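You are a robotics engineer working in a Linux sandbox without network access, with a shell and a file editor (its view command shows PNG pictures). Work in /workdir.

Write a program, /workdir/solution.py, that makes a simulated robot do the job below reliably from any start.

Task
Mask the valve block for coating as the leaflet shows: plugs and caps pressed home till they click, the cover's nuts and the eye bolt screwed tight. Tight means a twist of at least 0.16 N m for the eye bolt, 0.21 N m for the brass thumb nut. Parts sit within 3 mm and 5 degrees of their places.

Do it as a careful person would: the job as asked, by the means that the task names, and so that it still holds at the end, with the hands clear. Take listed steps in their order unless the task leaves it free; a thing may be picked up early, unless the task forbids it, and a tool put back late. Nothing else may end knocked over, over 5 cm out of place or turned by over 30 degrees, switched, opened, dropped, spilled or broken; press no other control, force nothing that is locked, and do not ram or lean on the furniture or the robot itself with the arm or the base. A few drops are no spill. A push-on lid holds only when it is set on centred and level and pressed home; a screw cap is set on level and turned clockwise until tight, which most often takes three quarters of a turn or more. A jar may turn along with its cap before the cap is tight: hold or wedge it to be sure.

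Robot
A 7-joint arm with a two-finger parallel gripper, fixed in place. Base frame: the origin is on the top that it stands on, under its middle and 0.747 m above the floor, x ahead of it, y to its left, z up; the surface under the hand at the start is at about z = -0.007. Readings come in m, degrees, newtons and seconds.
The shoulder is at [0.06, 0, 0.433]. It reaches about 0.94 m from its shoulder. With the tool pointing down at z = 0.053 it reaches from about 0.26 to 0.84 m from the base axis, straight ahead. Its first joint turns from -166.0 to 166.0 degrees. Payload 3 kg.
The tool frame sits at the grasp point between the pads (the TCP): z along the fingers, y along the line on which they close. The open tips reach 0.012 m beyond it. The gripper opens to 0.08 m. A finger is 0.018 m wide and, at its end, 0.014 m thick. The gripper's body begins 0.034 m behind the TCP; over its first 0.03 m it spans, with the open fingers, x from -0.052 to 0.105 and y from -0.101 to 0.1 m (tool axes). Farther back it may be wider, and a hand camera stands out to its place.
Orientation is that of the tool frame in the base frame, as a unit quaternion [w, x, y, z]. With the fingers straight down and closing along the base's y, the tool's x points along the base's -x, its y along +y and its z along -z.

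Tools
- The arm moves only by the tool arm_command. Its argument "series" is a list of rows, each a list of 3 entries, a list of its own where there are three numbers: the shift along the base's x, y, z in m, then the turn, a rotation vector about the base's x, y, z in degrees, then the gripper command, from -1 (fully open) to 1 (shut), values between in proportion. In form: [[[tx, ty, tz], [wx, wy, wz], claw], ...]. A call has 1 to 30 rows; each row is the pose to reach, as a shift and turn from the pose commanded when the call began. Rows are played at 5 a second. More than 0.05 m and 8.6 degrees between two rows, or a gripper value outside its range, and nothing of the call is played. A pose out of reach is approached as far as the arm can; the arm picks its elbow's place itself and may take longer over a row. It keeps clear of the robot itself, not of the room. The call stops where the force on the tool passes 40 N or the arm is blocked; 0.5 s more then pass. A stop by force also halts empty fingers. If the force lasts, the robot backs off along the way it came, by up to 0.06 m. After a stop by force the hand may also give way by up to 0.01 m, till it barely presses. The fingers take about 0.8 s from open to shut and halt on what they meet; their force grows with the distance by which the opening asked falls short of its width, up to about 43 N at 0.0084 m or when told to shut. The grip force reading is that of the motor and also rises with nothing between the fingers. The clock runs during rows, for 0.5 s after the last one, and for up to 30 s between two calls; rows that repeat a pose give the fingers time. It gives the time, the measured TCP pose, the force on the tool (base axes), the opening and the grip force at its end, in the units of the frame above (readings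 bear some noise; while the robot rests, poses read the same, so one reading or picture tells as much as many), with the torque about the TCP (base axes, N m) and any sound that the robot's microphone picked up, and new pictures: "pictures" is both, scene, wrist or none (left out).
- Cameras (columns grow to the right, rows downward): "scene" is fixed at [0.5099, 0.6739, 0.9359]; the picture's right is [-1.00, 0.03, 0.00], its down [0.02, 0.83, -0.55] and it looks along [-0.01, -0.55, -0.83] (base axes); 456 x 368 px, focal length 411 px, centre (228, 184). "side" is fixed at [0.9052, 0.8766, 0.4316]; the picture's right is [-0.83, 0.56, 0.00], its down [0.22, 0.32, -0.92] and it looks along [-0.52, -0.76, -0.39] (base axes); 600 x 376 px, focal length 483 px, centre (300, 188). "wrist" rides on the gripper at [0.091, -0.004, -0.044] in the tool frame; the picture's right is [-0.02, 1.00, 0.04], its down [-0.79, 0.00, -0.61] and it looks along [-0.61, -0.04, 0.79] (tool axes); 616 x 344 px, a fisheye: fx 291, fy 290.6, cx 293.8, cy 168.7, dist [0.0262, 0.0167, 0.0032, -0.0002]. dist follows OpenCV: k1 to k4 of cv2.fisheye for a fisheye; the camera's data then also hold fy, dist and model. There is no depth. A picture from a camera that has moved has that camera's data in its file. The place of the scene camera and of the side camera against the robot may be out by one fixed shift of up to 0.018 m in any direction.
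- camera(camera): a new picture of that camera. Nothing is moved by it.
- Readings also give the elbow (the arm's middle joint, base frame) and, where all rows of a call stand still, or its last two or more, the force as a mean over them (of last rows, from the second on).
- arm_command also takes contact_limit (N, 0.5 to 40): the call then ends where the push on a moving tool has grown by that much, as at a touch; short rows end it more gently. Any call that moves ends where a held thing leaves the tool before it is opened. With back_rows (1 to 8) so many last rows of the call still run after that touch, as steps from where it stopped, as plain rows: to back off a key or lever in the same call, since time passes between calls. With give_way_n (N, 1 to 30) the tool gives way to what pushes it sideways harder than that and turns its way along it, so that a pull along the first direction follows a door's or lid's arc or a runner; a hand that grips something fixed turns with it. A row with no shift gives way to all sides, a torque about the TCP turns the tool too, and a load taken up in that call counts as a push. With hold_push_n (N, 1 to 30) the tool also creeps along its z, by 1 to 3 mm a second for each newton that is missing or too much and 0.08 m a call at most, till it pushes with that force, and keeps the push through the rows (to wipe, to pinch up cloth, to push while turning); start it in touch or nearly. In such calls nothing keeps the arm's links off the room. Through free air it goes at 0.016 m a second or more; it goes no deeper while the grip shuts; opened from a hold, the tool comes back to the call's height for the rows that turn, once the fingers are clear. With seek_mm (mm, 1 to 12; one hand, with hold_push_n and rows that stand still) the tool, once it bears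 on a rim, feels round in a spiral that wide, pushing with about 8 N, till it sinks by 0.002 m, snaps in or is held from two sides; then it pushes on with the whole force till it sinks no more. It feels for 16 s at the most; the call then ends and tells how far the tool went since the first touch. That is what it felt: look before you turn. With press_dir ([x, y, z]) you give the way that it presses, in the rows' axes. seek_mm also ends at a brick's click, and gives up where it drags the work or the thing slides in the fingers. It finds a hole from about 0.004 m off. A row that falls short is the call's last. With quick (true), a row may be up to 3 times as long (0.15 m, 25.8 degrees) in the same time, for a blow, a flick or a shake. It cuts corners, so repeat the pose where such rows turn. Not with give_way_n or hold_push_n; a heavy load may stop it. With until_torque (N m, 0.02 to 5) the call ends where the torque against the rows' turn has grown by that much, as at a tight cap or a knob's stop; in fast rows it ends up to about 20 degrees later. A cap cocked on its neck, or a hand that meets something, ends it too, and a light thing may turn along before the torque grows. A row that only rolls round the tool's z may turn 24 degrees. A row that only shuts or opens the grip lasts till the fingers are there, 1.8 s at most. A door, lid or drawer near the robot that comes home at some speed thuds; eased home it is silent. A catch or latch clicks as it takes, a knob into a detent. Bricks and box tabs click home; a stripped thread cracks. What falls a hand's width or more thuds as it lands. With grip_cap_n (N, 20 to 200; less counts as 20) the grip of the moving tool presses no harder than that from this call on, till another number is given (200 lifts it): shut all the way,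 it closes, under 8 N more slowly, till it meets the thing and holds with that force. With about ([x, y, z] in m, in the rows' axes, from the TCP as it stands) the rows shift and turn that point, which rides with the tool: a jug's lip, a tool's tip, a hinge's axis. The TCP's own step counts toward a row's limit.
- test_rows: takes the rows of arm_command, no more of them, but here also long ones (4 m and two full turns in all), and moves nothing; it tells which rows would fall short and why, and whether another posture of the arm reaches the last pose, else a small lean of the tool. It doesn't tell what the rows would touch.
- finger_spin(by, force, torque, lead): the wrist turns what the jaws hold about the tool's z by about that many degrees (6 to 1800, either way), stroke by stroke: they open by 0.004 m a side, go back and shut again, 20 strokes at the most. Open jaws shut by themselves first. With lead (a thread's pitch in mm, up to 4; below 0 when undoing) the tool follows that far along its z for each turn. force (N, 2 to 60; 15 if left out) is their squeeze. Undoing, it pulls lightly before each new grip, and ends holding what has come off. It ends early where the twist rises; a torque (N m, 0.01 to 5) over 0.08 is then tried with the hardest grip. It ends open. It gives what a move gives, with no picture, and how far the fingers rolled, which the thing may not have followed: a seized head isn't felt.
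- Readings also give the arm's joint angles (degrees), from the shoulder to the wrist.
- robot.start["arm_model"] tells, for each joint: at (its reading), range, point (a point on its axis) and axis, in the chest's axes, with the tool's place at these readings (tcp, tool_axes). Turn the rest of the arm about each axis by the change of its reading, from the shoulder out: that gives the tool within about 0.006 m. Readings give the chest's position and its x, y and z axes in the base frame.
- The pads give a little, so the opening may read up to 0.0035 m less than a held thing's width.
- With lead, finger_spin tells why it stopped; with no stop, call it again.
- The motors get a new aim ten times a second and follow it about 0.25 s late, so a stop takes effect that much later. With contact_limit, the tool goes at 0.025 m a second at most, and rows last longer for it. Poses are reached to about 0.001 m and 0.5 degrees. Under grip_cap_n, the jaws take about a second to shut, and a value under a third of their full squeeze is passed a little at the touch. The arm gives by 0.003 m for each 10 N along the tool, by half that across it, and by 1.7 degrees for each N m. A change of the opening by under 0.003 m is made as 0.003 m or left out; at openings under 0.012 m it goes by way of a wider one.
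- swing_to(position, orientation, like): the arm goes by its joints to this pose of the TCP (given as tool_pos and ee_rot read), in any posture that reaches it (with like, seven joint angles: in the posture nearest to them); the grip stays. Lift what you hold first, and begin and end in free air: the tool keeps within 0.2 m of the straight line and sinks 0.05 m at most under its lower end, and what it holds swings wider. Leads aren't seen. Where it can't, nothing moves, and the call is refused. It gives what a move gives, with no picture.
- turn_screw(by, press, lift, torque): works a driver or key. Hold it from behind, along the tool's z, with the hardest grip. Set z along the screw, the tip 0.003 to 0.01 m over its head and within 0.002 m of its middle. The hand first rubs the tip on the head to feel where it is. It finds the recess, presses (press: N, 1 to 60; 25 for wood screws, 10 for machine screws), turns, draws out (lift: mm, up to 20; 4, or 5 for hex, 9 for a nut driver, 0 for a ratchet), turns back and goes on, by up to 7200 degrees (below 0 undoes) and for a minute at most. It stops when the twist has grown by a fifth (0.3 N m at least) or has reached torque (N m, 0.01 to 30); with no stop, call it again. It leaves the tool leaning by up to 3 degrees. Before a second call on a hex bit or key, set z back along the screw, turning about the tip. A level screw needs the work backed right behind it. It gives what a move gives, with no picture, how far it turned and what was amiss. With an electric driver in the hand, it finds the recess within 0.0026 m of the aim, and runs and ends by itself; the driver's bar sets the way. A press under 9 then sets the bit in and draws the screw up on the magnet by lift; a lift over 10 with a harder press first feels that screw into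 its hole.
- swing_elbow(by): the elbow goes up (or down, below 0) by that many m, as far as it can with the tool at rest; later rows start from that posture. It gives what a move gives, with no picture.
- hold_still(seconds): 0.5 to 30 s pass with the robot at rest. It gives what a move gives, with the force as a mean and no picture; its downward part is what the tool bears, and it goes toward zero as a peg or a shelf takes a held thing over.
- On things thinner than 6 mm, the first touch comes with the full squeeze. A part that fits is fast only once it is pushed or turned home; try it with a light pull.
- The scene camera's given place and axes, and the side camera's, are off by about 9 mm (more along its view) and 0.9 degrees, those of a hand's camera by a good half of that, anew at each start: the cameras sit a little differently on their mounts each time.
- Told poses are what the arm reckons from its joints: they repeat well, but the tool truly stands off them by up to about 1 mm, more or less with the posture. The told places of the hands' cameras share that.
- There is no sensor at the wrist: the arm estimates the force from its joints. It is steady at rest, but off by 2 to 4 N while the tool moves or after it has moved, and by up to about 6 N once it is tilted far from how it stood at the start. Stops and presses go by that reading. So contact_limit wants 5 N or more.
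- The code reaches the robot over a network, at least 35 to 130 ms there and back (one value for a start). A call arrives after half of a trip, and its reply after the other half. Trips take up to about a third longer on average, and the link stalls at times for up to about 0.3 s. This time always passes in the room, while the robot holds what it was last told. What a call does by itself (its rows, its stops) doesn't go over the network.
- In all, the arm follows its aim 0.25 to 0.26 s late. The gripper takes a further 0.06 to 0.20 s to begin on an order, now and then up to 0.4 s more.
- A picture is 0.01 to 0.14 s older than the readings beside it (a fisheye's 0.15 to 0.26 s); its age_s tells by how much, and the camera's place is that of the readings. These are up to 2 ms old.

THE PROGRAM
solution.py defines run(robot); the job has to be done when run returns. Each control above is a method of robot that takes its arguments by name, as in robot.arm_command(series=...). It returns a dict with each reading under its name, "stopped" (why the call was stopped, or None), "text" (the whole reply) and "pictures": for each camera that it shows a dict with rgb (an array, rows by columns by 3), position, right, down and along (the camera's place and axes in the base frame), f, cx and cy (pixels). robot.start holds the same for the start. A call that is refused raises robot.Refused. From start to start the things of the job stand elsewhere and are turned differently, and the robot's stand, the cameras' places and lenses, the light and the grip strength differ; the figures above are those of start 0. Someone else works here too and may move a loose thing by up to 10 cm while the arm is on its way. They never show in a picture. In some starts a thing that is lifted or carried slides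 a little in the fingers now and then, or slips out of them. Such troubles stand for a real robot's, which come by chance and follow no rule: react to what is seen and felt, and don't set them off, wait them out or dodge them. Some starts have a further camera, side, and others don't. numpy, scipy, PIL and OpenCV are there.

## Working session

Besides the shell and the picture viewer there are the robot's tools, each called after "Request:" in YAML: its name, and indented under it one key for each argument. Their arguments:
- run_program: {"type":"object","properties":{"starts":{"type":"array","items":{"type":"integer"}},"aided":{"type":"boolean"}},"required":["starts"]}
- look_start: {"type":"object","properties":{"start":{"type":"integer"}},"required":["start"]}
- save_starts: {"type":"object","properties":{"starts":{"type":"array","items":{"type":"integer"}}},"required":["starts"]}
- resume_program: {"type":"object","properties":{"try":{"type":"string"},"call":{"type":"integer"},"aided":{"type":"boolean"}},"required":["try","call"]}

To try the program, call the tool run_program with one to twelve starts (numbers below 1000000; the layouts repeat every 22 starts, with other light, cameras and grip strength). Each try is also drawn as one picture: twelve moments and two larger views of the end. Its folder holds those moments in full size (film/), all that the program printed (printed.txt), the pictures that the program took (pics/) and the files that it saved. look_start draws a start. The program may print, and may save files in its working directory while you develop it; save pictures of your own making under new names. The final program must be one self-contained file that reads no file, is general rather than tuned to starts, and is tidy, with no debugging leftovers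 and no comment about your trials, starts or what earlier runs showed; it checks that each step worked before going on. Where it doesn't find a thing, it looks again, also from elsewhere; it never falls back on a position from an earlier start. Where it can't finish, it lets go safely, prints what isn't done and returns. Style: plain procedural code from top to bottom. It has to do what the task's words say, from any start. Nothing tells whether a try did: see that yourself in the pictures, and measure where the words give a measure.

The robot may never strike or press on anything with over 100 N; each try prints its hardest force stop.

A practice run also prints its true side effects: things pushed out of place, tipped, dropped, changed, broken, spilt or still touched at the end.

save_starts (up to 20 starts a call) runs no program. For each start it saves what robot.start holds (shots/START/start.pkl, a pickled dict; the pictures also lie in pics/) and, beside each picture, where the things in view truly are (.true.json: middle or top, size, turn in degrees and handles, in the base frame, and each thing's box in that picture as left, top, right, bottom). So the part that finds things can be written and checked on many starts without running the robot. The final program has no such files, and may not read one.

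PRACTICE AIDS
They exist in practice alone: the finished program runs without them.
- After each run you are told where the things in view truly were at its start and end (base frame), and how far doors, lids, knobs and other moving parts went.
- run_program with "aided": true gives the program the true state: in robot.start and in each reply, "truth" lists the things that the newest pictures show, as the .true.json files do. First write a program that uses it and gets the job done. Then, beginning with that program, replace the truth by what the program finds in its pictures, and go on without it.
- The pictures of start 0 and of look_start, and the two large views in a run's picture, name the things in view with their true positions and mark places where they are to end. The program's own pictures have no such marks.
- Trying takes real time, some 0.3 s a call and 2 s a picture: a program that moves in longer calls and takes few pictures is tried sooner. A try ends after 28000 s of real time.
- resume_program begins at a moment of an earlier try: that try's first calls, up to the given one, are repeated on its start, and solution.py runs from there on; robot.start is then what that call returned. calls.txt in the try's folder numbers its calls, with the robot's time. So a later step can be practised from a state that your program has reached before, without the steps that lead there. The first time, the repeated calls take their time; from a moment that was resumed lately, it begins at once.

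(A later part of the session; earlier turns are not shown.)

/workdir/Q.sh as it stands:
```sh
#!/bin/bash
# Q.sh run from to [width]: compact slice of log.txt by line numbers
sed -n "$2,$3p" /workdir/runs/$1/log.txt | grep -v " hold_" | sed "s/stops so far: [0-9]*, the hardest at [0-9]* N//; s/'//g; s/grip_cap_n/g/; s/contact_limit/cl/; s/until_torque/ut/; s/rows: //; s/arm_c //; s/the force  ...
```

Request:
run_program:
  starts: [156,160,162,165,167,168,169,171,172,173,175,177]

```text
start 156: the program ran to its end; ended at 2264 s after 1409 calls; force stops 1, the hardest at 40 N; side effects: none; picture: runs/051_start156/film.png
truly, at the start (base frame, m): flange cover middle [0.287, -0.007, -0.002], turned -30.0 degrees; red masking plug middle [0.498, -0.478, 0.004], turned 132.0 degrees; red masking plug middle [0.53, -0.553, 0.004], turned 13.0 degrees; blue masking plug middle [0.641, -0.575, 0.0], turned 6.0 degrees; blue masking plug middle [0.695, -0.403, 0.0], turned 25.0 degrees; blue masking plug middle [0.619, -0.388, 0.0], turned 139.0 degrees; green masking plug middle [0.4, -0.329, -0.001], turned -42.0 degrees; green masking plug middle [0.542, -0.618, -0.001], turned 135.0 degrees; yellow stud cap middle [0.266, -0.196, -0.001], turned -102.0 degrees; yellow stud cap middle [0.289, -0.341, -0.001], turned 68.0 degrees; yellow stud cap middle [0.138, -0.178, -0.001], turned 80.0 degrees; yellow stud cap middle [0.595, -0.573, -0.001], turned -80.0 degrees; brass thumb nut middle [0.296, -0.232, 0.0], turned 151.0 degrees; brass thumb nut middle [0.657, -0.508, 0.0], turned -144.0 degrees; eye bolt middle [0.317, -0.42, -0.001], turned -30.0 degrees; leaflet middle [0.694, -0.078, 0.134], turned -47.0 degrees
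truly, at the end (base frame, m): flange cover middle [0.368, -0.139, 0.041], turned 143.0 degrees; red masking plug middle [0.537, -0.265, 0.035], turned 19.0 degrees; red masking plug middle [0.484, -0.225, 0.035], turned -99.0 degrees; blue masking plug middle [0.508, -0.194, 0.035], turned -18.0 degrees; blue masking plug middle [0.458, -0.205, 0.035], turned -161.0 degrees; blue masking plug middle [0.487, -0.276, 0.035], turned -168.0 degrees; green masking plug middle [0.511, -0.245, 0.035], turned -69.0 degrees; green masking plug middle [0.461, -0.256, 0.035], turned -48.0 degrees; yellow stud cap middle [0.433, -0.238, 0.044], turned -73.0 degrees; yellow stud cap middle [0.482, -0.172, 0.043], turned -108.0 degrees; yellow stud cap middle [0.513, -0.298, 0.043], turned 88.0 degrees; yellow stud cap middle [0.562, -0.232, 0.043], turned -32.0 degrees; brass thumb nut middle [0.348, -0.166, 0.056], turned -11.0 degrees; brass thumb nut middle [0.39, -0.11, 0.056], turned 134.0 degrees; eye bolt middle [0.399, -0.208, 0.044], turned 130.0 degrees; plug holder middle [0.547, -0.406, 0.037], turned -48.0 degrees
Trying again, since the cap does not go onto its stud.
Trying again, since the eye bolt does not go into its place.
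Trying again, since the eye bolt will not lie so that it can be fitted.
Trying again, since the hand could not rise: stopped in row 4: the held thing left the tool; the commanded pose is now the measured one.
Stopped, since no eye bolt is to be found that can be fitted. Not fitted: eye bolt.

start 160: the program ran to its end; ended at 1815 s after 1088 calls; force stops 0; side effects: none; picture: runs/051_start160/film.png
truly, at the start (base frame, m): flange cover middle [0.25, 0.398, 0.004], turned 4.0 degrees; red masking plug middle [0.63, -0.409, 0.01], turned -100.0 degrees; red masking plug middle [0.841, -0.267, 0.01], turned -37.0 degrees; blue masking plug middle [0.455, -0.256, 0.007], turned 173.0 degrees; blue masking plug middle [0.684, -0.296, 0.007], turned 132.0 degrees; blue masking plug middle [0.591, -0.336, 0.007], turned -123.0 degrees; green masking plug middle [0.751, -0.122, 0.005], turned -30.0 degrees; green masking plug middle [0.599, -0.248, 0.005], turned 107.0 degrees; yellow stud cap middle [0.714, -0.394, 0.005], turned 57.0 degrees; yellow stud cap middle [0.413, -0.133, 0.005], turned 8.0 degrees; yellow stud cap middle [0.407, -0.079, 0.005], turned 83.0 degrees; yellow stud cap middle [0.47, -0.179, 0.005], turned -90.0 degrees; brass thumb nut middle [0.347, -0.042, 0.006], turned -80.0 degrees; brass thumb nut middle [0.868, -0.181, 0.006], turned -81.0 degrees; eye bolt middle [0.755, -0.354, 0.005], turned -93.0 degrees; leaflet middle [0.651, 0.212, 0.122], turned -45.0 degrees
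truly, at the end (base frame, m): flange cover middle [0.425, 0.065, 0.046], turned -41.0 degrees; red masking plug middle [0.53, -0.027, 0.04], turned -31.0 degrees; red masking plug middle [0.578, -0.069, 0.04], turned 10.0 degrees; blue masking plug middle [0.506, -0.006, 0.04], turned 67.0 degrees; blue masking plug middle [0.555, 0.001, 0.04], turned -15.0 degrees; blue masking plug middle [0.529, -0.077, 0.04], turned -44.0 degrees; green masking plug middle [0.554, -0.048, 0.04], turned -22.0 degrees; green masking plug middle [0.505, -0.056, 0.04], turned -36.0 degrees; yellow stud cap middle [0.552, -0.099, 0.048], turned 7.0 degrees; yellow stud cap middle [0.48, -0.036, 0.048], turned 143.0 degrees; yellow stud cap middle [0.532, 0.023, 0.048], turned 48.0 degrees; yellow stud cap middle [0.604, -0.04, 0.048], turned -54.0 degrees; brass thumb nut middle [0.403, 0.039, 0.061], turned -97.0 degrees; brass thumb nut middle [0.448, 0.09, 0.061], turned 57.0 degrees; eye bolt middle [0.477, 0.024, 0.049], turned 107.0 degrees; valve block middle [0.496, 0.002, 0.031], turned -41.0 degrees

start 162: the program ran to its end; ended at 1852 s after 1082 calls; force stops 0; side effects: none; picture: runs/051_start162/film.png
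truly, at the start (base frame, m): flange cover middle [0.03, 0.369, -0.002], turned -22.0 degrees; red masking plug middle [0.644, 0.083, 0.004], turned -4.0 degrees; red masking plug middle [0.58, -0.013, 0.004], turned 91.0 degrees; blue masking plug middle [0.735, 0.094, 0.0], turned -77.0 degrees; blue masking plug middle [0.795, 0.098, 0.0], turned -79.0 degrees; blue masking plug middle [0.776, 0.195, 0.0], turned 136.0 degrees; green masking plug middle [0.49, 0.082, -0.001], turned -58.0 degrees; green masking plug middle [0.356, 0.374, -0.001], turned -34.0 degrees; yellow stud cap middle [0.267, 0.133, -0.001], turned -128.0 degrees; yellow stud cap middle [0.421, 0.043, -0.001], turned 69.0 degrees; yellow stud cap middle [0.159, 0.201, -0.001], turned 153.0 degrees; yellow stud cap middle [0.263, 0.022, -0.001], turned 165.0 degrees; brass thumb nut middle [0.389, 0.015, 0.0], turned 143.0 degrees; brass thumb nut middle [0.421, 0.157, 0.0], turned -178.0 degrees; eye bolt middle [0.778, 0.039, -0.001], turned -64.0 degrees; plug holder middle [0.646, 0.169, 0.002], turned -15.0 degrees
truly, at the end (base frame, m): flange cover middle [0.295, 0.287, 0.039], turned -15.0 degrees; red masking plug middle [0.427, 0.251, 0.034], turned -22.0 degrees; red masking plug middle [0.488, 0.235, 0.034], turned -74.0 degrees; blue masking plug middle [0.397, 0.259, 0.034], turned 86.0 degrees; blue masking plug middle [0.437, 0.287, 0.034], turned 4.0 degrees; blue masking plug middle [0.448, 0.207, 0.034], turned -82.0 degrees; green masking plug middle [0.418, 0.215, 0.034], turned 4.0 degrees; green masking plug middle [0.458, 0.243, 0.034], turned 64.0 degrees; yellow stud cap middle [0.478, 0.197, 0.041], turned -124.0 degrees; yellow stud cap middle [0.407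, 0.297, 0.041], turned -47.0 degrees; yellow stud cap middle [0.498, 0.272, 0.041], turned -38.0 degrees; yellow stud cap middle [0.387, 0.222, 0.041], turned 167.0 degrees; brass thumb nut middle [0.304, 0.319, 0.054], turned 29.0 degrees; brass thumb nut middle [0.286, 0.255, 0.054], turned -145.0 degrees; eye bolt middle [0.358, 0.274, 0.042], turned 80.0 degrees; valve block middle [0.384, 0.263, 0.024], turned -15.0 degrees
Trying again, since the cap does not go onto its stud.
Trying again, since the cap no longer lies as it did.
Trying again, since a swing ended short: the held thing left the tool; the commanded pose is now the measured one.

start 165: the program ran to its end; ended at 2005 s after 1210 calls; force stops 4, the hardest at 40 N; side effects: none; picture: runs/051_start165/film.png
truly, at the start (base frame, m): flange cover middle [-0.006, 0.559, 0.002], turned -80.0 degrees; red masking plug middle [0.495, 0.121, 0.008], turned -167.0 degrees; red masking plug middle [0.407, 0.068, 0.008], turned -111.0 degrees; blue masking plug middle [0.808, 0.205, 0.005], turned 39.0 degrees; blue masking plug middle [0.604, 0.21, 0.005], turned 26.0 degrees; blue masking plug middle [0.848, 0.018, 0.005], turned -44.0 degrees; green masking plug middle [0.66, 0.222, 0.003], turned 77.0 degrees; green masking plug middle [0.595, -0.011, 0.003], turned -34.0 degrees; yellow stud cap middle [0.847, 0.178, 0.004], turned 147.0 degrees; yellow stud cap middle [0.359, 0.117, 0.004], turned 0.0 degrees; yellow stud cap middle [0.414, 0.322, 0.004], turned -17.0 degrees; yellow stud cap middle [0.731, 0.338, 0.004], turned 9.0 degrees; brass thumb nut middle [0.596, 0.057, 0.005], turned 127.0 degrees; brass thumb nut middle [0.206, 0.279, 0.005], turned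 19.0 degrees; eye bolt middle [0.74, -0.042, 0.004], turned 122.0 degrees; valve block middle [0.431, 0.232, 0.029], turned -12.0 degrees
truly, at the end (base frame, m): flange cover middle [0.336, 0.249, 0.044], turned -12.0 degrees; red masking plug middle [0.532, 0.208, 0.038], turned 33.0 degrees; red masking plug middle [0.47, 0.221, 0.038], turned 47.0 degrees; blue masking plug middle [0.494, 0.178, 0.038], turned -113.0 degrees; blue masking plug middle [0.44, 0.228, 0.038], turned 82.0 degrees; blue masking plug middle [0.478, 0.257, 0.038], turned 51.0 degrees; green masking plug middle [0.501, 0.215, 0.038], turned 79.0 degrees; green masking plug middle [0.463, 0.185, 0.038], turned -1.0 degrees; yellow stud cap middle [0.524, 0.17, 0.046], turned 111.0 degrees; yellow stud cap middle [0.447, 0.266, 0.046], turned 111.0 degrees; yellow stud cap middle [0.432, 0.19, 0.047], turned 177.0 degrees; yellow stud cap middle [0.54, 0.246, 0.046], turned -76.0 degrees; brass thumb nut middle [0.329, 0.217, 0.058], turned 51.0 degrees; brass thumb nut middle [0.343, 0.282, 0.058], turned 130.0 degrees; eye bolt middle [0.4, 0.24, 0.046], turned -42.0 degrees; valve block middle [0.427, 0.23, 0.029], turned -12.0 degrees
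Trying again, since a swing ended short: the held thing left the tool; the commanded pose is now the measured one.
Trying again, since a swing ended short: the held thing left the tool; the commanded pose is now the measured one.

start 167: the program ran to its end; ended at 2243 s after 1352 calls; force stops 1, the hardest at 40 N; side effects: none; picture: runs/051_start167/film.png
truly, at the start (base frame, m): flange cover middle [0.62, 0.447, 0.004], turned -50.0 degrees; red masking plug middle [0.068, 0.486, 0.01], turned 170.0 degrees; red masking plug middle [0.225, 0.498, 0.01], turned -166.0 degrees; blue masking plug middle [-0.01, 0.429, 0.006], turned 87.0 degrees; blue masking plug middle [-0.01, 0.255, 0.006], turned -111.0 degrees; blue masking plug middle [0.343, 0.466, 0.006], turned -164.0 degrees; green masking plug middle [0.12, 0.415, 0.005], turned -58.0 degrees; green masking plug middle [0.085, 0.385, 0.005], turned 171.0 degrees; yellow stud cap middle [0.749, 0.35, 0.005], turned 114.0 degrees; yellow stud cap middle [0.679, 0.267, 0.005], turned 35.0 degrees; yellow stud cap middle [0.273, 0.384, 0.005], turned -94.0 degrees; yellow stud cap middle [0.461, 0.405, 0.005], turned -149.0 degrees; brass thumb nut middle [0.041, 0.384, 0.006], turned -144.0 degrees; brass thumb nut middle [0.288, 0.434, 0.006], turned -60.0 degrees; eye bolt middle [0.189, 0.189, 0.005], turned 119.0 degrees; valve block middle [0.419, 0.257, 0.031], turned 180.0 degrees
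truly, at the end (base frame, m): flange cover middle [0.513, 0.257, 0.046], turned 0.0 degrees; red masking plug middle [0.309, 0.258, 0.04], turned 73.0 degrees; red masking plug middle [0.373, 0.257, 0.04], turned 68.0 degrees; blue masking plug middle [0.341, 0.295, 0.04], turned 33.0 degrees; blue masking plug middle [0.373, 0.219, 0.04], turned 100.0 degrees; blue masking plug middle [0.405, 0.257, 0.04], turned 71.0 degrees; green masking plug middle [0.341, 0.257, 0.04], turned 117.0 degrees; green masking plug middle [0.373, 0.295, 0.04], turned 94.0 degrees; yellow stud cap middle [0.309, 0.218, 0.048], turned -109.0 degrees; yellow stud cap middle [0.405, 0.297, 0.048], turned -125.0 degrees; yellow stud cap middle [0.405, 0.217, 0.048], turned -54.0 degrees; yellow stud cap middle [0.309, 0.297, 0.048], turned 137.0 degrees; brass thumb nut middle [0.513, 0.291, 0.061], turned -126.0 degrees; brass thumb nut middle [0.513, 0.223, 0.061], turned -143.0 degrees; eye bolt middle [0.447, 0.253, 0.049], turned -23.0 degrees; valve block middle [0.418, 0.257, 0.031], turned 180.0 degrees
Trying again, since a swing ended short: the held thing left the tool; the commanded pose is now the measured one.
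Trying again, since a swing ended short: the held thing left the tool; the commanded pose is now the measured one.
Trying again, since the cap does not go onto its stud.
Trying again, since a swing ended short: the held thing left the tool; the commanded pose is now the measured one.
Trying again, since a swing ended short: the held thing left the tool; the commanded pose is now the measured one.
Trying again, since the hand could not rise: stopped in row 4: the held thing left the tool; the commanded pose is now the measured one.
Trying again, since the hand could not rise: stopped in row 4: the held thing left the tool; the commanded pose is now the measured one.

start 168: the program ran to its end; ended at 1741 s after 1053 calls; force stops 2, the hardest at 40 N; side effects: none; picture: runs/051_start168/film.png
truly, at the start (base frame, m): flange cover middle [0.343, -0.11, 0.006], turned 65.0 degrees; red masking plug middle [0.814, -0.065, 0.012], turned 58.0 degrees; red masking plug middle [0.766, -0.044, 0.012], turned 96.0 degrees; blue masking plug middle [0.354, 0.142, 0.008], turned -20.0 degrees; blue masking plug middle [0.805, 0.216, 0.008], turned 112.0 degrees; blue masking plug middle [0.889, 0.109, 0.008], turned 119.0 degrees; green masking plug middle [0.62, 0.086, 0.007], turned -42.0 degrees; green masking plug middle [0.481, 0.112, 0.007], turned -50.0 degrees; yellow stud cap middle [0.3, 0.175, 0.007], turned 171.0 degrees; yellow stud cap middle [0.429, 0.127, 0.007], turned 165.0 degrees; yellow stud cap middle [0.523, 0.012, 0.007], turned 127.0 degrees; yellow stud cap middle [0.884, 0.047, 0.007], turned -5.0 degrees; brass thumb nut middle [0.572, 0.013, 0.008], turned 161.0 degrees; brass thumb nut middle [0.387, 0.383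, 0.008], turned -91.0 degrees; eye bolt middle [0.721, 0.257, 0.007], turned -99.0 degrees
truly, at the end (base frame, m): flange cover middle [0.391, 0.245, 0.052], turned 168.0 degrees; red masking plug middle [0.611, 0.196, 0.046], turned -120.0 degrees; red masking plug middle [0.542, 0.211, 0.046], turned -101.0 degrees; blue masking plug middle [0.507, 0.219, 0.046], turned 118.0 degrees; blue masking plug middle [0.567, 0.163, 0.046], turned -107.0 degrees; blue masking plug middle [0.55, 0.252, 0.046], turned -9.0 degrees; green masking plug middle [0.533, 0.17, 0.046], turned -139.0 degrees; green masking plug middle [0.576, 0.203, 0.046], turned -113.0 degrees; yellow stud cap middle [0.62, 0.239, 0.054], turned -10.0 degrees; yellow stud cap middle [0.516, 0.261, 0.054], turned 9.0 degrees; yellow stud cap middle [0.498, 0.176, 0.054], turned -68.0 degrees; yellow stud cap middle [0.601, 0.153, 0.054], turned -142.0 degrees; brass thumb nut middle [0.383, 0.207, 0.068], turned 116.0 degrees; brass thumb nut middle [0.399, 0.281, 0.068], turned -111.0 degrees; eye bolt middle [0.463, 0.233, 0.055], turned -169.0 degrees; valve block middle [0.493, 0.222, 0.036], turned -12.0 degrees

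start 169: the program ran to its end; ended at 1784 s after 1096 calls; force stops 0; side effects: none; picture: runs/051_start169/film.png
truly, at the start (base frame, m): flange cover middle [0.282, -0.144, -0.003], turned 56.0 degrees; red masking plug middle [0.587, -0.293, 0.004], turned 20.0 degrees; red masking plug middle [0.771, -0.294, 0.004], turned 158.0 degrees; blue masking plug middle [0.517, -0.206, 0.0], turned 156.0 degrees; blue masking plug middle [0.663, -0.079, 0.0], turned -4.0 degrees; blue masking plug middle [0.522, -0.335, 0.0], turned -120.0 degrees; green masking plug middle [0.38, -0.229, -0.001], turned -80.0 degrees; green masking plug middle [0.589, -0.376, -0.001], turned -69.0 degrees; yellow stud cap middle [0.717, -0.37, -0.001], turned -163.0 degrees; yellow stud cap middle [0.741, -0.057, -0.001], turned -19.0 degrees; yellow stud cap middle [0.418, -0.173, -0.001], turned 170.0 degrees; yellow stud cap middle [0.83, -0.09, -0.001], turned 15.0 degrees; brass thumb nut middle [0.3, 0.105, 0.0], turned -138.0 degrees; brass thumb nut middle [0.249, 0.142, 0.0], turned 93.0 degrees; eye bolt middle [0.657, -0.383, -0.001], turned 108.0 degrees; leaflet middle [0.505, 0.212, 0.134], turned -34.0 degrees
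truly, at the end (base frame, m): flange cover middle [0.365, -0.056, 0.042], turned 166.0 degrees; red masking plug middle [0.573, -0.108, 0.036], turned 18.0 degrees; red masking plug middle [0.508, -0.092, 0.036], turned -122.0 degrees; blue masking plug middle [0.517, -0.053, 0.036], turned -40.0 degrees; blue masking plug middle [0.531, -0.138, 0.036], turned 96.0 degrees; blue masking plug middle [0.475, -0.084, 0.036], turned -111.0 degrees; green masking plug middle [0.499, -0.13, 0.036], turned -85.0 degrees; green masking plug middle [0.541, -0.1, 0.036], turned -16.0 degrees; yellow stud cap middle [0.583, -0.067, 0.044], turned 107.0 degrees; yellow stud cap middle [0.466, -0.124, 0.044], turned 165.0 degrees; yellow stud cap middle [0.485, -0.043, 0.044], turned -93.0 degrees; yellow stud cap middle [0.564, -0.148, 0.044], turned -17.0 degrees; brass thumb nut middle [0.357, -0.091, 0.057], turned 175.0 degrees; brass thumb nut middle [0.374, -0.022, 0.057], turned 57.0 degrees; eye bolt middle [0.434, -0.069, 0.045], turned -85.0 degrees; valve block middle [0.462, -0.08, 0.026], turned -14.0 degrees
Trying again, since a swing ended short: the held thing left the tool; the commanded pose is now the measured one.

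start 171: the program ran to its end; ended at 1694 s after 1028 calls; force stops 0; side effects: none; picture: runs/051_start171/film.png
truly, at the start (base frame, m): flange cover middle [0.225, 0.298, 0.007], turned 125.0 degrees; red masking plug middle [0.794, 0.148, 0.013], turned 92.0 degrees; red masking plug middle [0.497, 0.093, 0.013], turned -135.0 degrees; blue masking plug middle [0.751, 0.092, 0.009], turned -68.0 degrees; blue masking plug middle [0.601, 0.032, 0.009], turned -79.0 degrees; blue masking plug middle [0.436, 0.131, 0.009], turned 74.0 degrees; green masking plug middle [0.592, 0.346, 0.008], turned 38.0 degrees; green masking plug middle [0.823, 0.337, 0.008], turned 49.0 degrees; yellow stud cap middle [0.367, 0.015, 0.008], turned 164.0 degrees; yellow stud cap middle [0.349, 0.098, 0.008], turned 89.0 degrees; yellow stud cap middle [0.636, 0.136, 0.008], turned -152.0 degrees; yellow stud cap middle [0.582, 0.144, 0.008], turned 51.0 degrees; brass thumb nut middle [0.267, 0.227, 0.009], turned 100.0 degrees; brass thumb nut middle [0.587, 0.098, 0.009], turned 141.0 degrees; eye bolt middle [0.84, 0.065, 0.008], turned -149.0 degrees; leaflet middle [0.35, 0.501, 0.132], turned 6.0 degrees
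truly, at the end (base frame, m): flange cover middle [0.342, 0.222, 0.052], turned 7.0 degrees; red masking plug middle [0.491, 0.238, 0.046], turned 1.0 degrees; red masking plug middle [0.56, 0.246, 0.046], turned -27.0 degrees; blue masking plug middle [0.486, 0.278, 0.046], turned 48.0 degrees; blue masking plug middle [0.53, 0.201, 0.046], turned -92.0 degrees; blue masking plug middle [0.457, 0.234, 0.046], turned -40.0 degrees; green masking plug middle [0.496, 0.198, 0.046], turned -35.0 degrees; green masking plug middle [0.525, 0.242, 0.046], turned -72.0 degrees; yellow stud cap middle [0.555, 0.288, 0.054], turned -167.0 degrees; yellow stud cap middle [0.452, 0.277, 0.054], turned -31.0 degrees; yellow stud cap middle [0.565, 0.203, 0.054], turned -86.0 degrees; yellow stud cap middle [0.461, 0.192, 0.054], turned -78.0 degrees; brass thumb nut middle [0.337, 0.258, 0.068], turned -119.0 degrees; brass thumb nut middle [0.345, 0.185, 0.068], turned 76.0 degrees; eye bolt middle [0.412, 0.233, 0.055], turned 141.0 degrees; valve block middle [0.442, 0.233, 0.036], turned 6.0 degrees

start 172: the program ran to its end; ended at 1758 s after 1083 calls; force stops 0; side effects: none; picture: runs/051_start172/film.png
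truly, at the start (base frame, m): flange cover middle [0.053, 0.48, 0.0], turned 88.0 degrees; red masking plug middle [0.614, 0.356, 0.006], turned -160.0 degrees; red masking plug middle [0.645, 0.146, 0.006], turned -133.0 degrees; blue masking plug middle [0.791, 0.093, 0.003], turned -90.0 degrees; blue masking plug middle [0.586, 0.099, 0.003], turned -71.0 degrees; blue masking plug middle [0.798, 0.144, 0.003], turned 62.0 degrees; green masking plug middle [0.846, 0.256, 0.001], turned 56.0 degrees; green masking plug middle [0.661, 0.062, 0.001], turned -143.0 degrees; yellow stud cap middle [0.146, 0.423, 0.002], turned 35.0 degrees; yellow stud cap middle [0.698, 0.139, 0.002], turned 146.0 degrees; yellow stud cap middle [0.313, 0.013, 0.002], turned -55.0 degrees; yellow stud cap middle [0.459, 0.08, 0.002], turned 47.0 degrees; brass thumb nut middle [0.687, 0.321, 0.002], turned -126.0 degrees; brass thumb nut middle [0.35, 0.076, 0.002], turned -44.0 degrees; eye bolt middle [0.519, 0.149, 0.001], turned 43.0 degrees; valve block middle [0.381, 0.281, 0.027], turned 33.0 degrees
truly, at the end (base frame, m): flange cover middle [0.302, 0.227, 0.042], turned 33.0 degrees; red masking plug middle [0.472, 0.338, 0.037], turned -40.0 degrees; red masking plug middle [0.418, 0.303, 0.037], turned 53.0 degrees; blue masking plug middle [0.465, 0.289, 0.037], turned 8.0 degrees; blue masking plug middle [0.391, 0.286, 0.037], turned 163.0 degrees; blue masking plug middle [0.398, 0.335, 0.037], turned 32.0 degrees; green masking plug middle [0.445, 0.321, 0.037], turned 37.0 degrees; green masking plug middle [0.439, 0.272, 0.037], turned 15.0 degrees; yellow stud cap middle [0.493, 0.305, 0.044], turned -171.0 degrees; yellow stud cap middle [0.45, 0.371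, 0.044], turned -166.0 degrees; yellow stud cap middle [0.413, 0.253, 0.044], turned -109.0 degrees; yellow stud cap middle [0.37, 0.319, 0.044], turned -100.0 degrees; brass thumb nut middle [0.283, 0.256, 0.057], turned -58.0 degrees; brass thumb nut middle [0.32, 0.199, 0.057], turned 35.0 degrees; eye bolt middle [0.355, 0.267, 0.045], turned -32.0 degrees; valve block middle [0.38, 0.279, 0.027], turned 33.0 degrees
Trying again, since a swing ended short: the held thing left the tool; the commanded pose is now the measured one.

start 173: the program ran to its end; ended at 1674 s after 1064 calls; force stops 2, the hardest at 40 N; side effects: none; picture: runs/051_start173/film.png
truly, at the start (base frame, m): flange cover middle [0.102, 0.51, 0.006], turned -71.0 degrees; red masking plug middle [0.389, -0.131, 0.013], turned -92.0 degrees; red masking plug middle [0.607, -0.074, 0.013], turned 113.0 degrees; blue masking plug middle [0.633, -0.273, 0.009], turned 17.0 degrees; blue masking plug middle [0.336, -0.159, 0.009], turned -17.0 degrees; blue masking plug middle [0.562, -0.26, 0.009], turned -144.0 degrees; green masking plug middle [0.697, -0.201, 0.007], turned 39.0 degrees; green masking plug middle [0.452, -0.128, 0.007], turned 60.0 degrees; yellow stud cap middle [0.243, -0.007, 0.007], turned 74.0 degrees; yellow stud cap middle [0.283, 0.221, 0.007], turned 72.0 degrees; yellow stud cap middle [0.39, 0.306, 0.007], turned 174.0 degrees; yellow stud cap middle [0.656, -0.322, 0.007], turned -89.0 degrees; brass thumb nut middle [0.523, -0.387, 0.009], turned -15.0 degrees; brass thumb nut middle [0.434, -0.265, 0.009], turned 72.0 degrees; eye bolt middle [0.392, -0.24, 0.007], turned 121.0 degrees; leaflet middle [0.656, 0.18, 0.142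], turned -46.0 degrees
truly, at the end (base frame, m): flange cover middle [0.329, 0.141, 0.053], turned 148.0 degrees; red masking plug middle [0.52, 0.022, 0.046], turned -21.0 degrees; red masking plug middle [0.46, 0.06, 0.046], turned 11.0 degrees; blue masking plug middle [0.468, 0.006, 0.046], turned -28.0 degrees; blue masking plug middle [0.482, 0.095, 0.046], turned -35.0 degrees; blue masking plug middle [0.43, 0.079, 0.046], turned -111.0 degrees; green masking plug middle [0.438, 0.024, 0.046], turned -26.0 degrees; green masking plug middle [0.49, 0.041, 0.046], turned -49.0 degrees; yellow stud cap middle [0.453, 0.116, 0.055], turned -174.0 degrees; yellow stud cap middle [0.407, 0.041, 0.055], turned -152.0 degrees; yellow stud cap middle [0.543, 0.06, 0.055], turned -146.0 degrees; yellow stud cap middle [0.497, -0.015, 0.055], turned 171.0 degrees; brass thumb nut middle [0.348, 0.173, 0.069], turned 46.0 degrees; brass thumb nut middle [0.309, 0.109, 0.069], turned 140.0 degrees; eye bolt middle [0.368, 0.066, 0.055], turned -155.0 degrees
Trying again, since the eye bolt no longer lies as it did.
Stopped, since no eye bolt is to be found that can be fitted. Not fitted: eye bolt.

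start 175: the program ran to its end; ended at 2014 s after 1246 calls; force stops 0; side effects: none; picture: runs/051_start175/film.png
truly, at the start (base frame, m): flange cover middle [0.068, 0.454, 0.001], turned -73.0 degrees; red masking plug middle [0.844, 0.163, 0.007], turned 4.0 degrees; red masking plug middle [0.779, 0.274, 0.007], turned 124.0 degrees; blue masking plug middle [0.564, 0.066, 0.003], turned -31.0 degrees; blue masking plug middle [0.826, 0.011, 0.003], turned -25.0 degrees; blue masking plug middle [0.733, -0.036, 0.003], turned -154.0 degrees; green masking plug middle [0.584, 0.02, 0.002], turned 166.0 degrees; green masking plug middle [0.698, 0.082, 0.002], turned 130.0 degrees; yellow stud cap middle [0.251, 0.284, 0.002], turned -140.0 degrees; yellow stud cap middle [0.853, 0.234, 0.002], turned -131.0 degrees; yellow stud cap middle [0.275, 0.126, 0.002], turned -7.0 degrees; yellow stud cap middle [0.476, -0.024, 0.002], turned -17.0 degrees; brass thumb nut middle [0.448, 0.025, 0.003], turned 70.0 degrees; brass thumb nut middle [0.367, 0.084, 0.003], turned 153.0 degrees; eye bolt middle [0.889, 0.073, 0.002], turned 43.0 degrees; valve block middle [0.452, 0.202, 0.028], turned 6.0 degrees
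truly, at the end (base frame, m): flange cover middle [0.357, 0.19, 0.043], turned -175.0 degrees; red masking plug middle [0.558, 0.21, 0.037], turned 20.0 degrees; red masking plug middle [0.495, 0.204, 0.037], turned -6.0 degrees; blue masking plug middle [0.463, 0.201, 0.037], turned 137.0 degrees; blue masking plug middle [0.491, 0.241, 0.037], turned -7.0 degrees; blue masking plug middle [0.53, 0.169, 0.037], turned -95.0 degrees; green masking plug middle [0.498, 0.166, 0.037], turned 11.0 degrees; green masking plug middle [0.527, 0.207, 0.037], turned 16.0 degrees; yellow stud cap middle [0.467, 0.162, 0.044], turned -52.0 degrees; yellow stud cap middle [0.555, 0.249, 0.044], turned 106.0 degrees; yellow stud cap middle [0.562, 0.171, 0.044], turned 39.0 degrees; yellow stud cap middle [0.459, 0.24, 0.044], turned 4.0 degrees; brass thumb nut middle [0.353, 0.224, 0.057], turned 20.0 degrees; brass thumb nut middle [0.36, 0.157, 0.057], turned 52.0 degrees; eye bolt middle [0.422, 0.201, 0.045], turned -13.0 degrees; valve block middle [0.45, 0.2, 0.028], turned 5.0 degrees
Trying again, since the cap is not seen to stand in its place.
Trying again, since the cap no longer lies as it did.
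Trying again, since the cap no longer lies as it did.

start 177: the program ran to its end; ended at 1904 s after 1126 calls; force stops 0; side effects: none; picture: runs/051_start177/film.png
truly, at the start (base frame, m): flange cover middle [0.098, 0.496, 0.006], turned 69.0 degrees; red masking plug middle [0.751, 0.274, 0.012], turned -57.0 degrees; red masking plug middle [0.482, 0.154, 0.012], turned 90.0 degrees; blue masking plug middle [0.787, 0.069, 0.008], turned 148.0 degrees; blue masking plug middle [0.604, 0.096, 0.009], turned 27.0 degrees; blue masking plug middle [0.547, 0.062, 0.008], turned -37.0 degrees; green masking plug middle [0.749, 0.067, 0.007], turned -20.0 degrees; green masking plug middle [0.528, 0.13, 0.007], turned -70.0 degrees; yellow stud cap middle [0.32, 0.029, 0.007], turned -126.0 degrees; yellow stud cap middle [0.724, 0.107, 0.007], turned 46.0 degrees; yellow stud cap middle [0.471, 0.058, 0.007], turned 127.0 degrees; yellow stud cap middle [0.065, 0.264, 0.007], turned -101.0 degrees; brass thumb nut middle [0.296, 0.185, 0.008], turned 160.0 degrees; brass thumb nut middle [-0.007, 0.277, 0.008], turned -9.0 degrees; eye bolt middle [0.693, 0.321, 0.007], turned -177.0 degrees; valve block middle [0.329, 0.31, 0.035], turned 5.0 degrees
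truly, at the end (base frame, m): flange cover middle [0.227, 0.3, 0.052], turned 5.0 degrees; red masking plug middle [0.378, 0.315, 0.045], turned 16.0 degrees; red masking plug middle [0.447, 0.321, 0.045], turned -13.0 degrees; blue masking plug middle [0.416, 0.277, 0.045], turned 24.0 degrees; blue masking plug middle [0.343, 0.311, 0.045], turned 130.0 degrees; blue masking plug middle [0.374, 0.355, 0.045], turned -126.0 degrees; green masking plug middle [0.382, 0.274, 0.045], turned -14.0 degrees; green masking plug middle [0.412, 0.318, 0.045], turned 9.0 degrees; yellow stud cap middle [0.339, 0.354, 0.054], turned 8.0 degrees; yellow stud cap middle [0.451, 0.278, 0.055], turned -167.0 degrees; yellow stud cap middle [0.347, 0.268, 0.054], turned 67.0 degrees; yellow stud cap middle [0.443, 0.364, 0.054], turned 26.0 degrees; brass thumb nut middle [0.23, 0.264, 0.067], turned -92.0 degrees; brass thumb nut middle [0.223, 0.337, 0.067], turned 75.0 degrees; eye bolt middle [0.298, 0.311, 0.054], turned 61.0 degrees; valve block middle [0.329, 0.31, 0.035], turned 5.0 degrees
Trying again, since a swing ended short: the held thing left the tool; the commanded pose is now the measured one.
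Trying again, since a swing ended short: the held thing left the tool; the commanded pose is now the measured one.
Trying again, since the eye bolt no longer lies as it did.
```

```bash
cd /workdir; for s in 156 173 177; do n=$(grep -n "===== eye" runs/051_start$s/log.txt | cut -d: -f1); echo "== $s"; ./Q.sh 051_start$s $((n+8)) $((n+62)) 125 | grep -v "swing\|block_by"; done
```

```text
== 156
# way_to_shift
1065 1765.2 {g: 200 (2 [0 0 0] .0 -.03)} [.3398 -.4287 .0897] F [-.2 -1.2 .6] M .2 o .0416 .1 
# refit .87 [-.1  .9 -.2]
1069 1770.7 {cl: 10 (9 [-.1 .9 -40.0] .2 -.03)} [.3134 -.4245 .0035] F [-.6 -1.6 2.8] M .32 o .0416 .0 
1070 1772.3 {g: 20 (2 [0 0 0] .0 1.0)} [.3132 -.4245 .0035] F [-1.8 -.3 1.7] M .3 o .0333 17.9 
1071 1773.7 {(4 [.0 .0 40.0] .0 1.0)} [.3128 -.4243 .0435] F [.0 -1.2 -1.7] M .06 o .0333 18.3 
1074 1780.2 {cl: 7 (11 [.0 .0 -40.0] .0 1.0)} [.3588 -.3319 .0038] F [-.1 -.2 1.3] M .04 o .0333 17.4 
1075 1781.4 {g: 200 (2 [0 0 0] .0 -.16)} [.3588 -.3319 .0038] F [-.2 -.1 1.7] M .04 o .0462 .0 
1076 1782.8 {(4 [.0 .0 40.0] .0 -.16)} [.3585 -.3316 .044] F [-1.3 .5 .9] M .24 o .0462 .0 
# likeliest 1 eye bolt .89 tilt 101 [.358 -.325 -.002]
# likeliest 2 eye bolt .85 tilt 101 [.357 -.325 -.002]
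1086 1798.2 {g: 200 (2 [0 0 0] .0 -.25)} [.3508 -.3364 .0677] F [-.7 -2.1 1.4] M .06 o .0502 .0 
# refit .88 [ .4 -.5  1.4]
1092 1809.0 {cl: 10 (9 [.7 -.4 -40.0] 1.4 -.25)} [.3599 -.3367 .006] F [-1.6 -1.7 2.4] M -.14 o .0502 .4 
1093 1810.8 {g: 20 (2 [0 0 0] .0 1.0)} [.3596 -.3368 .006] F [-.9 -1.1 1.5] M -.08 o .0331 17.3 
1094 1812.2 {(4 [.0 .0 40.0] .0 1.0)} [.3593 -.3363 .046] F [.6 -3.4 -.4] M .04 o .0331 17.7 
1099 1823.4 {cl: 10 (4 [.0 .0 -20.0] .0 1.0)} [.4028 -.2218 .0712] F [.8 -1.4 2.0] M .08 o .0325 17.3 
1100 1826.8 {cl: 8 (11 [.0 .0 -20.0] .0 1.0)} [.4034 -.221 .0523] F [.7 2.0 7.6] M -.02 o .0129 1.2  stopped in row 11: the h
# TROUBLE in set_in the eye bolt does not go into its place
1101 1828.2 {(4 [.0 .0 46.9] .0 1.0)} [.4028 -.2209 .0985] F [.9 -1.7 2.5] M .05 o .0074 26.8 
1106 1839.9 {cl: 7 (11 [.0 .0 -40.0] .0 1.0)} [.3791 -.3926 .0174] F [.0 -1.1 2.5] M .09 o .0072 26.9  stopped in row 10: tou
1107 1841.1 {g: 200 (2 [0 0 0] .0 .49)} [.3787 -.3918 .0172] F [.6 -.7 2.7] M .15 o .0203 .2 
1108 1842.5 {(4 [.0 .0 40.0] .0 .49)} [.3792 -.392 .0569] F [-.4 -2.0 2.9] M .12 o .0203 .0 
== 173
# refit .67 [ .3  1.  -.3]
887 1463.4 {cl: 10 (9 [.4 1.0 -40.0] .3 -.31)} [.401 -.2339 .015] F [-1.3 -3.9 .7] M -.13 o .052 .0 
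888 1465.2 {g: 20 (2 [0 0 0] .0 1.0)} [.401 -.2338 .0149] F [-1.3 -3.8 1.1] M -.13 o .0352 19.9 
889 1466.6 {(4 [.0 .0 40.0] .0 1.0)} [.4003 -.2337 .055] F [.6 -4.6 1.2] M -.43 o .0352 19.0 
893 1475.0 {cl: 10 (4 [.0 .0 -19.1] .0 1.0)} [.3723 .0563 .0857] F [.5 -4.5 2.5] M -.01 o .0352 19.7 
894 1477.8 {cl: 8 (11 [.0 .0 -20.9] .0 1.0)} [.3723 .057 .065] F [1.3 -2.5 5.3] M .17 o .0354 19.0 
895 1479.0 {g: 200 (2 [0 0 0] .0 -.11)} [.3723 .057 .0649] F [1.3 -2.8 4.0] M .18 o .0444 .1 
896 1480.4 {(4 [.0 .0 40.0] .0 -.11)} [.3717 .0572 .1052] F [1.4 -3.6 3.3] M .01 o .0444 .1 
# set_in None
897 1482.3 {g: 200 (2 [0 0 0] .0 .38)} [.3719 .0572 .105] F [1.1 -3.4 3.0] M .01 o .0253 .0 
# refit .36 [ 1.3  .9 -4.7]
# TROUBLE in pick the eye bolt no longer lies as it did
902 1489.2 {(1 [.0 .0 2.0] .0 .38)} [.3674 .0654 .1142] F [.3 -2.1 .2] M .02 o .0253 .0 
# likeliest 1 eye bolt .93 tilt 101 [.344 .04 .049]
# likeliest 2 eye bolt .27 tilt 101 [.34 .031 .008]
# TROUBLE in inspect no eye bolt is to be made out where one was seen
# likeliest 1 eye bolt .25 tilt 0 [.368 .066 .054]
# TROUBLE in inspect no eye bolt is to be made out where one was seen
== 177
984 1643.8 {g: 200 (2 [0 0 0] .0 -.07)} [.6926 .3198 .0653] F [.8 .7 .0] M -.19 o .0425 .0
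# refit .35 [-2.3  3.5  5.7]
# TROUBLE in pick the eye bolt no longer lies as it did
988 1648.5 {(5 [.0 .0 57.9] .0 -.07)} [.6915 .3293 .1103] F [.7 -1.5 -1.2] M -.04 o .0425 .1
# likeliest 1 eye bolt .75 tilt 101 [.692 .32 .007]
# likeliest 2 eye bolt .66 tilt 101 [.692 .321 .007]
# way_to_shift
1000 1665.1 {g: 200 (2 [0 0 0] .0 -.07)} [.693 .3197 .0659] F [1.4 -.5 -.1] M .09 o .0425 .0
# refit .46 [-1.3  1.9  .2]
1005 1671.3 {cl: 10 (9 [-1.3 1.9 -40.0] .2 -.07)} [.6905 .3307 .0122] F [.5 -1.1 .6] M .05 o .0425 .1
1006 1672.8 {g: 20 (2 [0 0 0] .0 1.0)} [.6904 .3307 .012] F [.4 -2.1 .5] M .06 o .0349 20.5
1007 1674.2 {(4 [.0 .0 40.0] .0 1.0)} [.6896 .3314 .0524] F [1.0 -.6 -1.1] M .06 o .0349 19.7
1010 1682.5 {cl: 7 (11 [.0 .0 -40.0] .0 1.0)} [.5118 .1131 .0125] F [-.4 -.1 -2.6] M -.13 o .0349 20.1
1011 1683.7 {g: 200 (2 [0 0 0] .0 -.2)} [.5118 .1132 .0126] F [-.4 .0 -2.0] M -.13 o .0479 .1
1012 1685.1 {(4 [.0 .0 40.0] .0 -.2)} [.5114 .1135 .053] F [-.2 -.4 -.1] M -.06 o .0479 .0
# likeliest 1 eye bolt .73 tilt 101 [.503 .107 .007]
# likeliest 2 eye bolt .67 tilt 101 [.502 .106 .007]
1021 1697.9 {g: 200 (2 [0 0 0] .0 -.29)} [.503 .1078 .0657] F [1.4 -.7 -.4] M -.02 o .0518 .1
# refit .69 [1.  .3 1.3]
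1027 1708.8 {cl: 10 (9 [.9 .6 -40.0] 1.3 -.29)} [.5129 .1139 .0146] F [.7 -.9 -.8] M .0 o .0518 .0
1028 1710.7 {g: 20 (2 [0 0 0] .0 1.0)} [.513 .1139 .0146] F [.7 -.9 -.8] M .01 o .0346 20.8
1029 1712.1 {(4 [.0 .0 40.0] .0 1.0)} [.5129 .1136 .0543] F [1.0 -1.3 -.8] M -.1 o .0346 20.6
1033 1721.0 {cl: 10 (4 [.0 .0 -19.4] .0 1.0)} [.3099 .2609 .0845] F [.8 .9 .2] M .1 o .0346 20.6
1034 1723.8 {cl: 8 (11 [.0 .0 -20.6] .0 1.0)} [.3106 .2611 .0639] F [.9 1.4 2.0] M .08 o .0346 21.1
1035 1725.0 {g: 200 (2 [0 0 0] .0 -.09)} [.3106 .2612 .0639] F [1.3 1.7 1.0] M .1 o .0436 .0
1036 1726.4 {(4 [.0 .0 40.0] .0 -.09)} [.3102 .2608 .1041] F [2.7 1.5 2.4] M .12 o .0436 .1
# set_in None
1037 1728.3 {g: 200 (2 [0 0 0] .0 .38)} [.3105 .2607 .104] F [2.8 1.6 2.4] M .13 o .0245 .0
# refit None [0. 0. 0.]
1042 1735.7 {cl: 10 (9 [.0 .0 -40.0] .0 .38)} [.302 .265 .0705] F [.8 .0 .9] M .01 o .0245 .0
1043 1736.9 {g: 200 (2 [0 0 0] .0 1.0)} [.302 .265 .0704] F [.5 -.3 2.3] M .02 o .0079 41.4
1044 1738.4 {(4 [.0 .0 40.0] .0 1.0)} [.3023 .2642 .1111] F [1.1 .4 -.9] M .01 o .0079 42.3
```

```bash
cd /workdir && for d in runs/051_start*; do n=$(grep -n "===== eye" $d/log.txt | cut -d: -f1); echo -n "$(basename $d) "; sed -n "$n,\$p" $d/log.txt | grep "refit\|seek" | sed 's/.*seek.*/SEEK/; s/ *# refit//' | tr '\n' ' '; echo; done
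```

```text
051_start156  0.87 [-0.1  0.9 -0.2]  0.88 [ 0.4 -0.5  1.4]  0.9 [1.9 0.6 1.1]  0.86 [-0.5 -0.2 -0.6]  0.91 [1.1 0.5 0.1]  0.87 [0.1 1.1 0.7]  0.88 [ 0.2  1.1 -1.2]  0.88 [-0.1  1.  -1.9]  0.87 [ 0.2  1.  -1. ]  0.89 [-0.6 -0.9 -2.4]  None [0. 0. 0.] 
051_start160  0.86 [ 0.2  0.2 -0.2]  0.83 [ 0.1  0.1 -0. ]  None [0. 0. 0.] 
051_start162  0.84 [-1.  -0.2  1.7]  None [0. 0. 0.] 
051_start165  0.52 [ 0.7  0.5 -0.2]  0.74 [-0.5  0.5 -1.1]  0.74 [-0.4 -1.4 -2.8]  0.74 [-0.3  0.   1.1]  None [0. 0. 0.] SEEK 
051_start167  0.81 [-2.1 -1.  -2. ]  0.76 [ 0.4  0.1 -0.1]  None [0. 0. 0.] 
051_start168  0.87 [ 0.4  0.7 -0.1]  0.81 [ 0.2 -0.4  0.9]  None [0. 0. 0.] 
051_start169  0.62 [ 0.7  0.1 -0. ]  0.77 [ 0.1 -0.1 -0.4]  0.53 [ 0.5 -0.8 -1.6] 
051_start171  0.81 [-0.1  0.4  0.4]  None [0. 0. 0.] 
051_start172  0.77 [ 0.5 -0.9  0. ]  0.51 [ 0.3  2.2 -2.3] 
051_start173  0.67 [ 0.3  1.  -0.3]  0.36 [ 1.3  0.9 -4.7] 
051_start175  0.83 [-0.6 -0.3  2.4]  0.8 [-0.1 -0.2  0. ]  0.59 [-0.   0.1 10.3] 
051_start177  0.35 [-2.3  3.5  5.7]  0.46 [-1.3  1.9  0.2]  0.69 [1.  0.3 1.3]  None [0. 0. 0.] 
```

```bash
cd /workdir && s=156; n=$(grep -n "TROUBLE in set_in the eye" runs/051_start$s/log.txt | cut -d: -f1); ./Q.sh 051_start$s $((n+10)) $((n+230)) 125 | grep  "likeliest 2\|TROUBLE\|cl: 7\|cl: 8\|left t\|set_in\|search" | head -40; grep -n "could not rise" -B6 -A14 runs/051_start156/log.txt | cut -c1-150 | grep -v swing; grep -n "likeliest 1 eye bolt 0.93\|likeliest 1 eye bolt 0.25" -B1 runs/051_start173/log.txt | cut -c1-100
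```

```text
# likeliest 2 eye bolt .84 tilt 101 [.397 -.367 -.002]
1135 1886.8 {cl: 7 (10 [.0 .0 -40.0] .0 1.0)} [.3192 -.2918 .0042] F [-.7 -3.3 1.3] M .21 o .0479 17.5 
# likeliest 2 eye bolt .85 tilt 101 [.314 -.289 -.002]
1155 1915.1 {cl: 7 (11 [.0 .0 -40.0] .0 1.0)} [.4595 -.4723 .0056] F [.1 -.6 .7] M .26 o .0331 17.1 
# likeliest 2 eye bolt .86 tilt 101 [.469 -.471 -.002]
1173 1942.2 {cl: 7 (11 [.0 .0 -40.0] .0 1.0)} [.3794 -.3919 .0054] F [.7 -2.3 -1.4] M .19 o .0331 17.2 
# likeliest 2 eye bolt .82 tilt 101 [.382 -.384 -.002]
1192 1972.2 {cl: 7 (11 [.0 .0 -40.0] .0 1.0)} [.3787 -.3919 .0036] F [-.2 -1.9 .6] M .11 o .0333 17.7 
# likeliest 2 eye bolt .86 tilt 101 [.382 -.385 -.002]
1210 1998.1 {cl: 7 (11 [.0 .0 -40.0] .0 1.0)} [.3794 -.3922 .0046] F [-1.1 -2.2 1.0] M -.02 o .0333 18.1 
# likeliest 2 eye bolt .86 tilt 101 [.382 -.386 -.002]
1228 2024.8 {cl: 7 (11 [.0 .0 -40.0] .0 1.0)} [.3788 -.3922 .004] F [-1.7 -3.4 .9] M .19 o .0333 17.7 
# likeliest 2 eye bolt .86 tilt 101 [.382 -.385 -.002]
1246 2051.6 {cl: 7 (11 [.0 .0 -40.0] .0 1.0)} [.3793 -.392 .0045] F [.2 -1.6 1.4] M -.03 o .0333 17.8 
# likeliest 2 eye bolt .87 tilt 101 [.383 -.385 -.002]
# TROUBLE in bring_to_seat the eye bolt will not lie so that it can be fitted
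# likeliest 2 eye bolt .86 tilt 101 [.382 -.385 -.002]
1281 2111.4 {cl: 8 (11 [.0 .0 -20.0] .0 1.0)} [.391 -.2187 .0539] F [.8 -4.2 2.5] M .41 o .0329 17.7  stopped in row 11: touc
# set_in None
# TROUBLE in pick the hand could not rise: stopped in row 4: the held thing left the tool
# TROUBLE in inspect no eye bolt is to be made out where one was seen
# TROUBLE in inspect no eye bolt is to be made out where one was seen
1313-1287 2121.4 hold_ {'seconds': 0.5} [0.3984, -0.2127, 0.0988] F [-1.4, -4.3, 1.6] M -0.09 o 0.0249 0.1 stops so far: 1, the hardest at 40 N
1314-   # refit None [0. 0. 0.]
1315-1289 2123.8 arm_c {'contact_limit': 10, 'rows': (8, [0.0, 0.0, -40.0], 0.0, 0.38)} [0.3988, -0.213, 0.0591] F [-1.0, -0.5, 0.9] M -0.05 o 0.0249 
1316-1290 2125.2 arm_c {'grip_cap_n': 200, 'rows': (2, [0, 0, 0], 0.0, 1.0)} [0.3987, -0.213, 0.0591] F [-1.1, -0.4, 0.9] M -0.05 o 0.0078 38.1 stops 
1317-1291 2126.6 arm_c {'rows': (4, [0.0, 0.0, 40.0], 0.0, 1.0)} [0.3987, -0.2126, 0.0992] F [0.2, -1.6, -0.6] M 0.11 o 0.0 29.3 stops so far: 1, the 
1318:   # TROUBLE in pick the hand could not rise: stopped in row 4: the held thing left the tool; the commanded pose is now the measured one
1319-1292 2127.4 arm_c {'rows': (1, [0.0, 0.0, 2.0], 0.0, 1.0)} [0.3988, -0.2126, 0.1011] F [-1.6, -2.4, 0.4] M 0.11 o 0.0 29.4 stops so far: 1, the h
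1322-1295 2134.0 hold_ {'seconds': 0.5} [0.4657, -0.189, 0.2236] F [1.0, -2.3, -0.5] M -0.01 o 0.0 29.6 stops so far: 1, the hardest at 40 N
1324-1298 2136.7 hold_ {'seconds': 0.5} [0.5078, -0.1624, 0.1518] F [1.4, -2.2, 0.2] M -0.1 o 0.0 29.0 stops so far: 1, the hardest at 40 N
1325-   # block_by_holes 2 [-0.2  -0.05] -0.07
1327-1301 2139.2 hold_ {'seconds': 0.5} [0.4437, -0.1759, 0.1073] F [1.0, 0.7, 1.5] M 0.24 o 0.0 29.3 stops so far: 1, the hardest at 40 N
1328-   # likeliest 1 eye bolt 0.32 tilt 0 [0.398, -0.213, 0.042]
1329-   # TROUBLE in inspect no eye bolt is to be made out where one was seen
1331-1304 2141.5 hold_ {'seconds': 0.5} [0.444, -0.1746, 0.107] F [1.0, 0.5, 1.6] M 0.23 o 0.0 29.2 stops so far: 1, the hardest at 40 N
1332-   # likeliest 1 eye bolt 0.34 tilt 0 [0.398, -0.213, 0.042]
910-907 1495.1 hold_ {'seconds': 0.5} [0.4166, 0.1047, 0.144] F [0.7, -3.3, 0.1] M -0.16 o 0.0253 0.
911:   # likeliest 1 eye bolt 0.93 tilt 101 [0.344, 0.04, 0.049]
--
917-913 1503.8 hold_ {'seconds': 0.5} [0.4224, 0.0398, 0.1453] F [-0.3, -2.9, 0.9] M -0.14 o 0.0253 
918:   # likeliest 1 eye bolt 0.25 tilt 0 [0.368, 0.066, 0.054]
```

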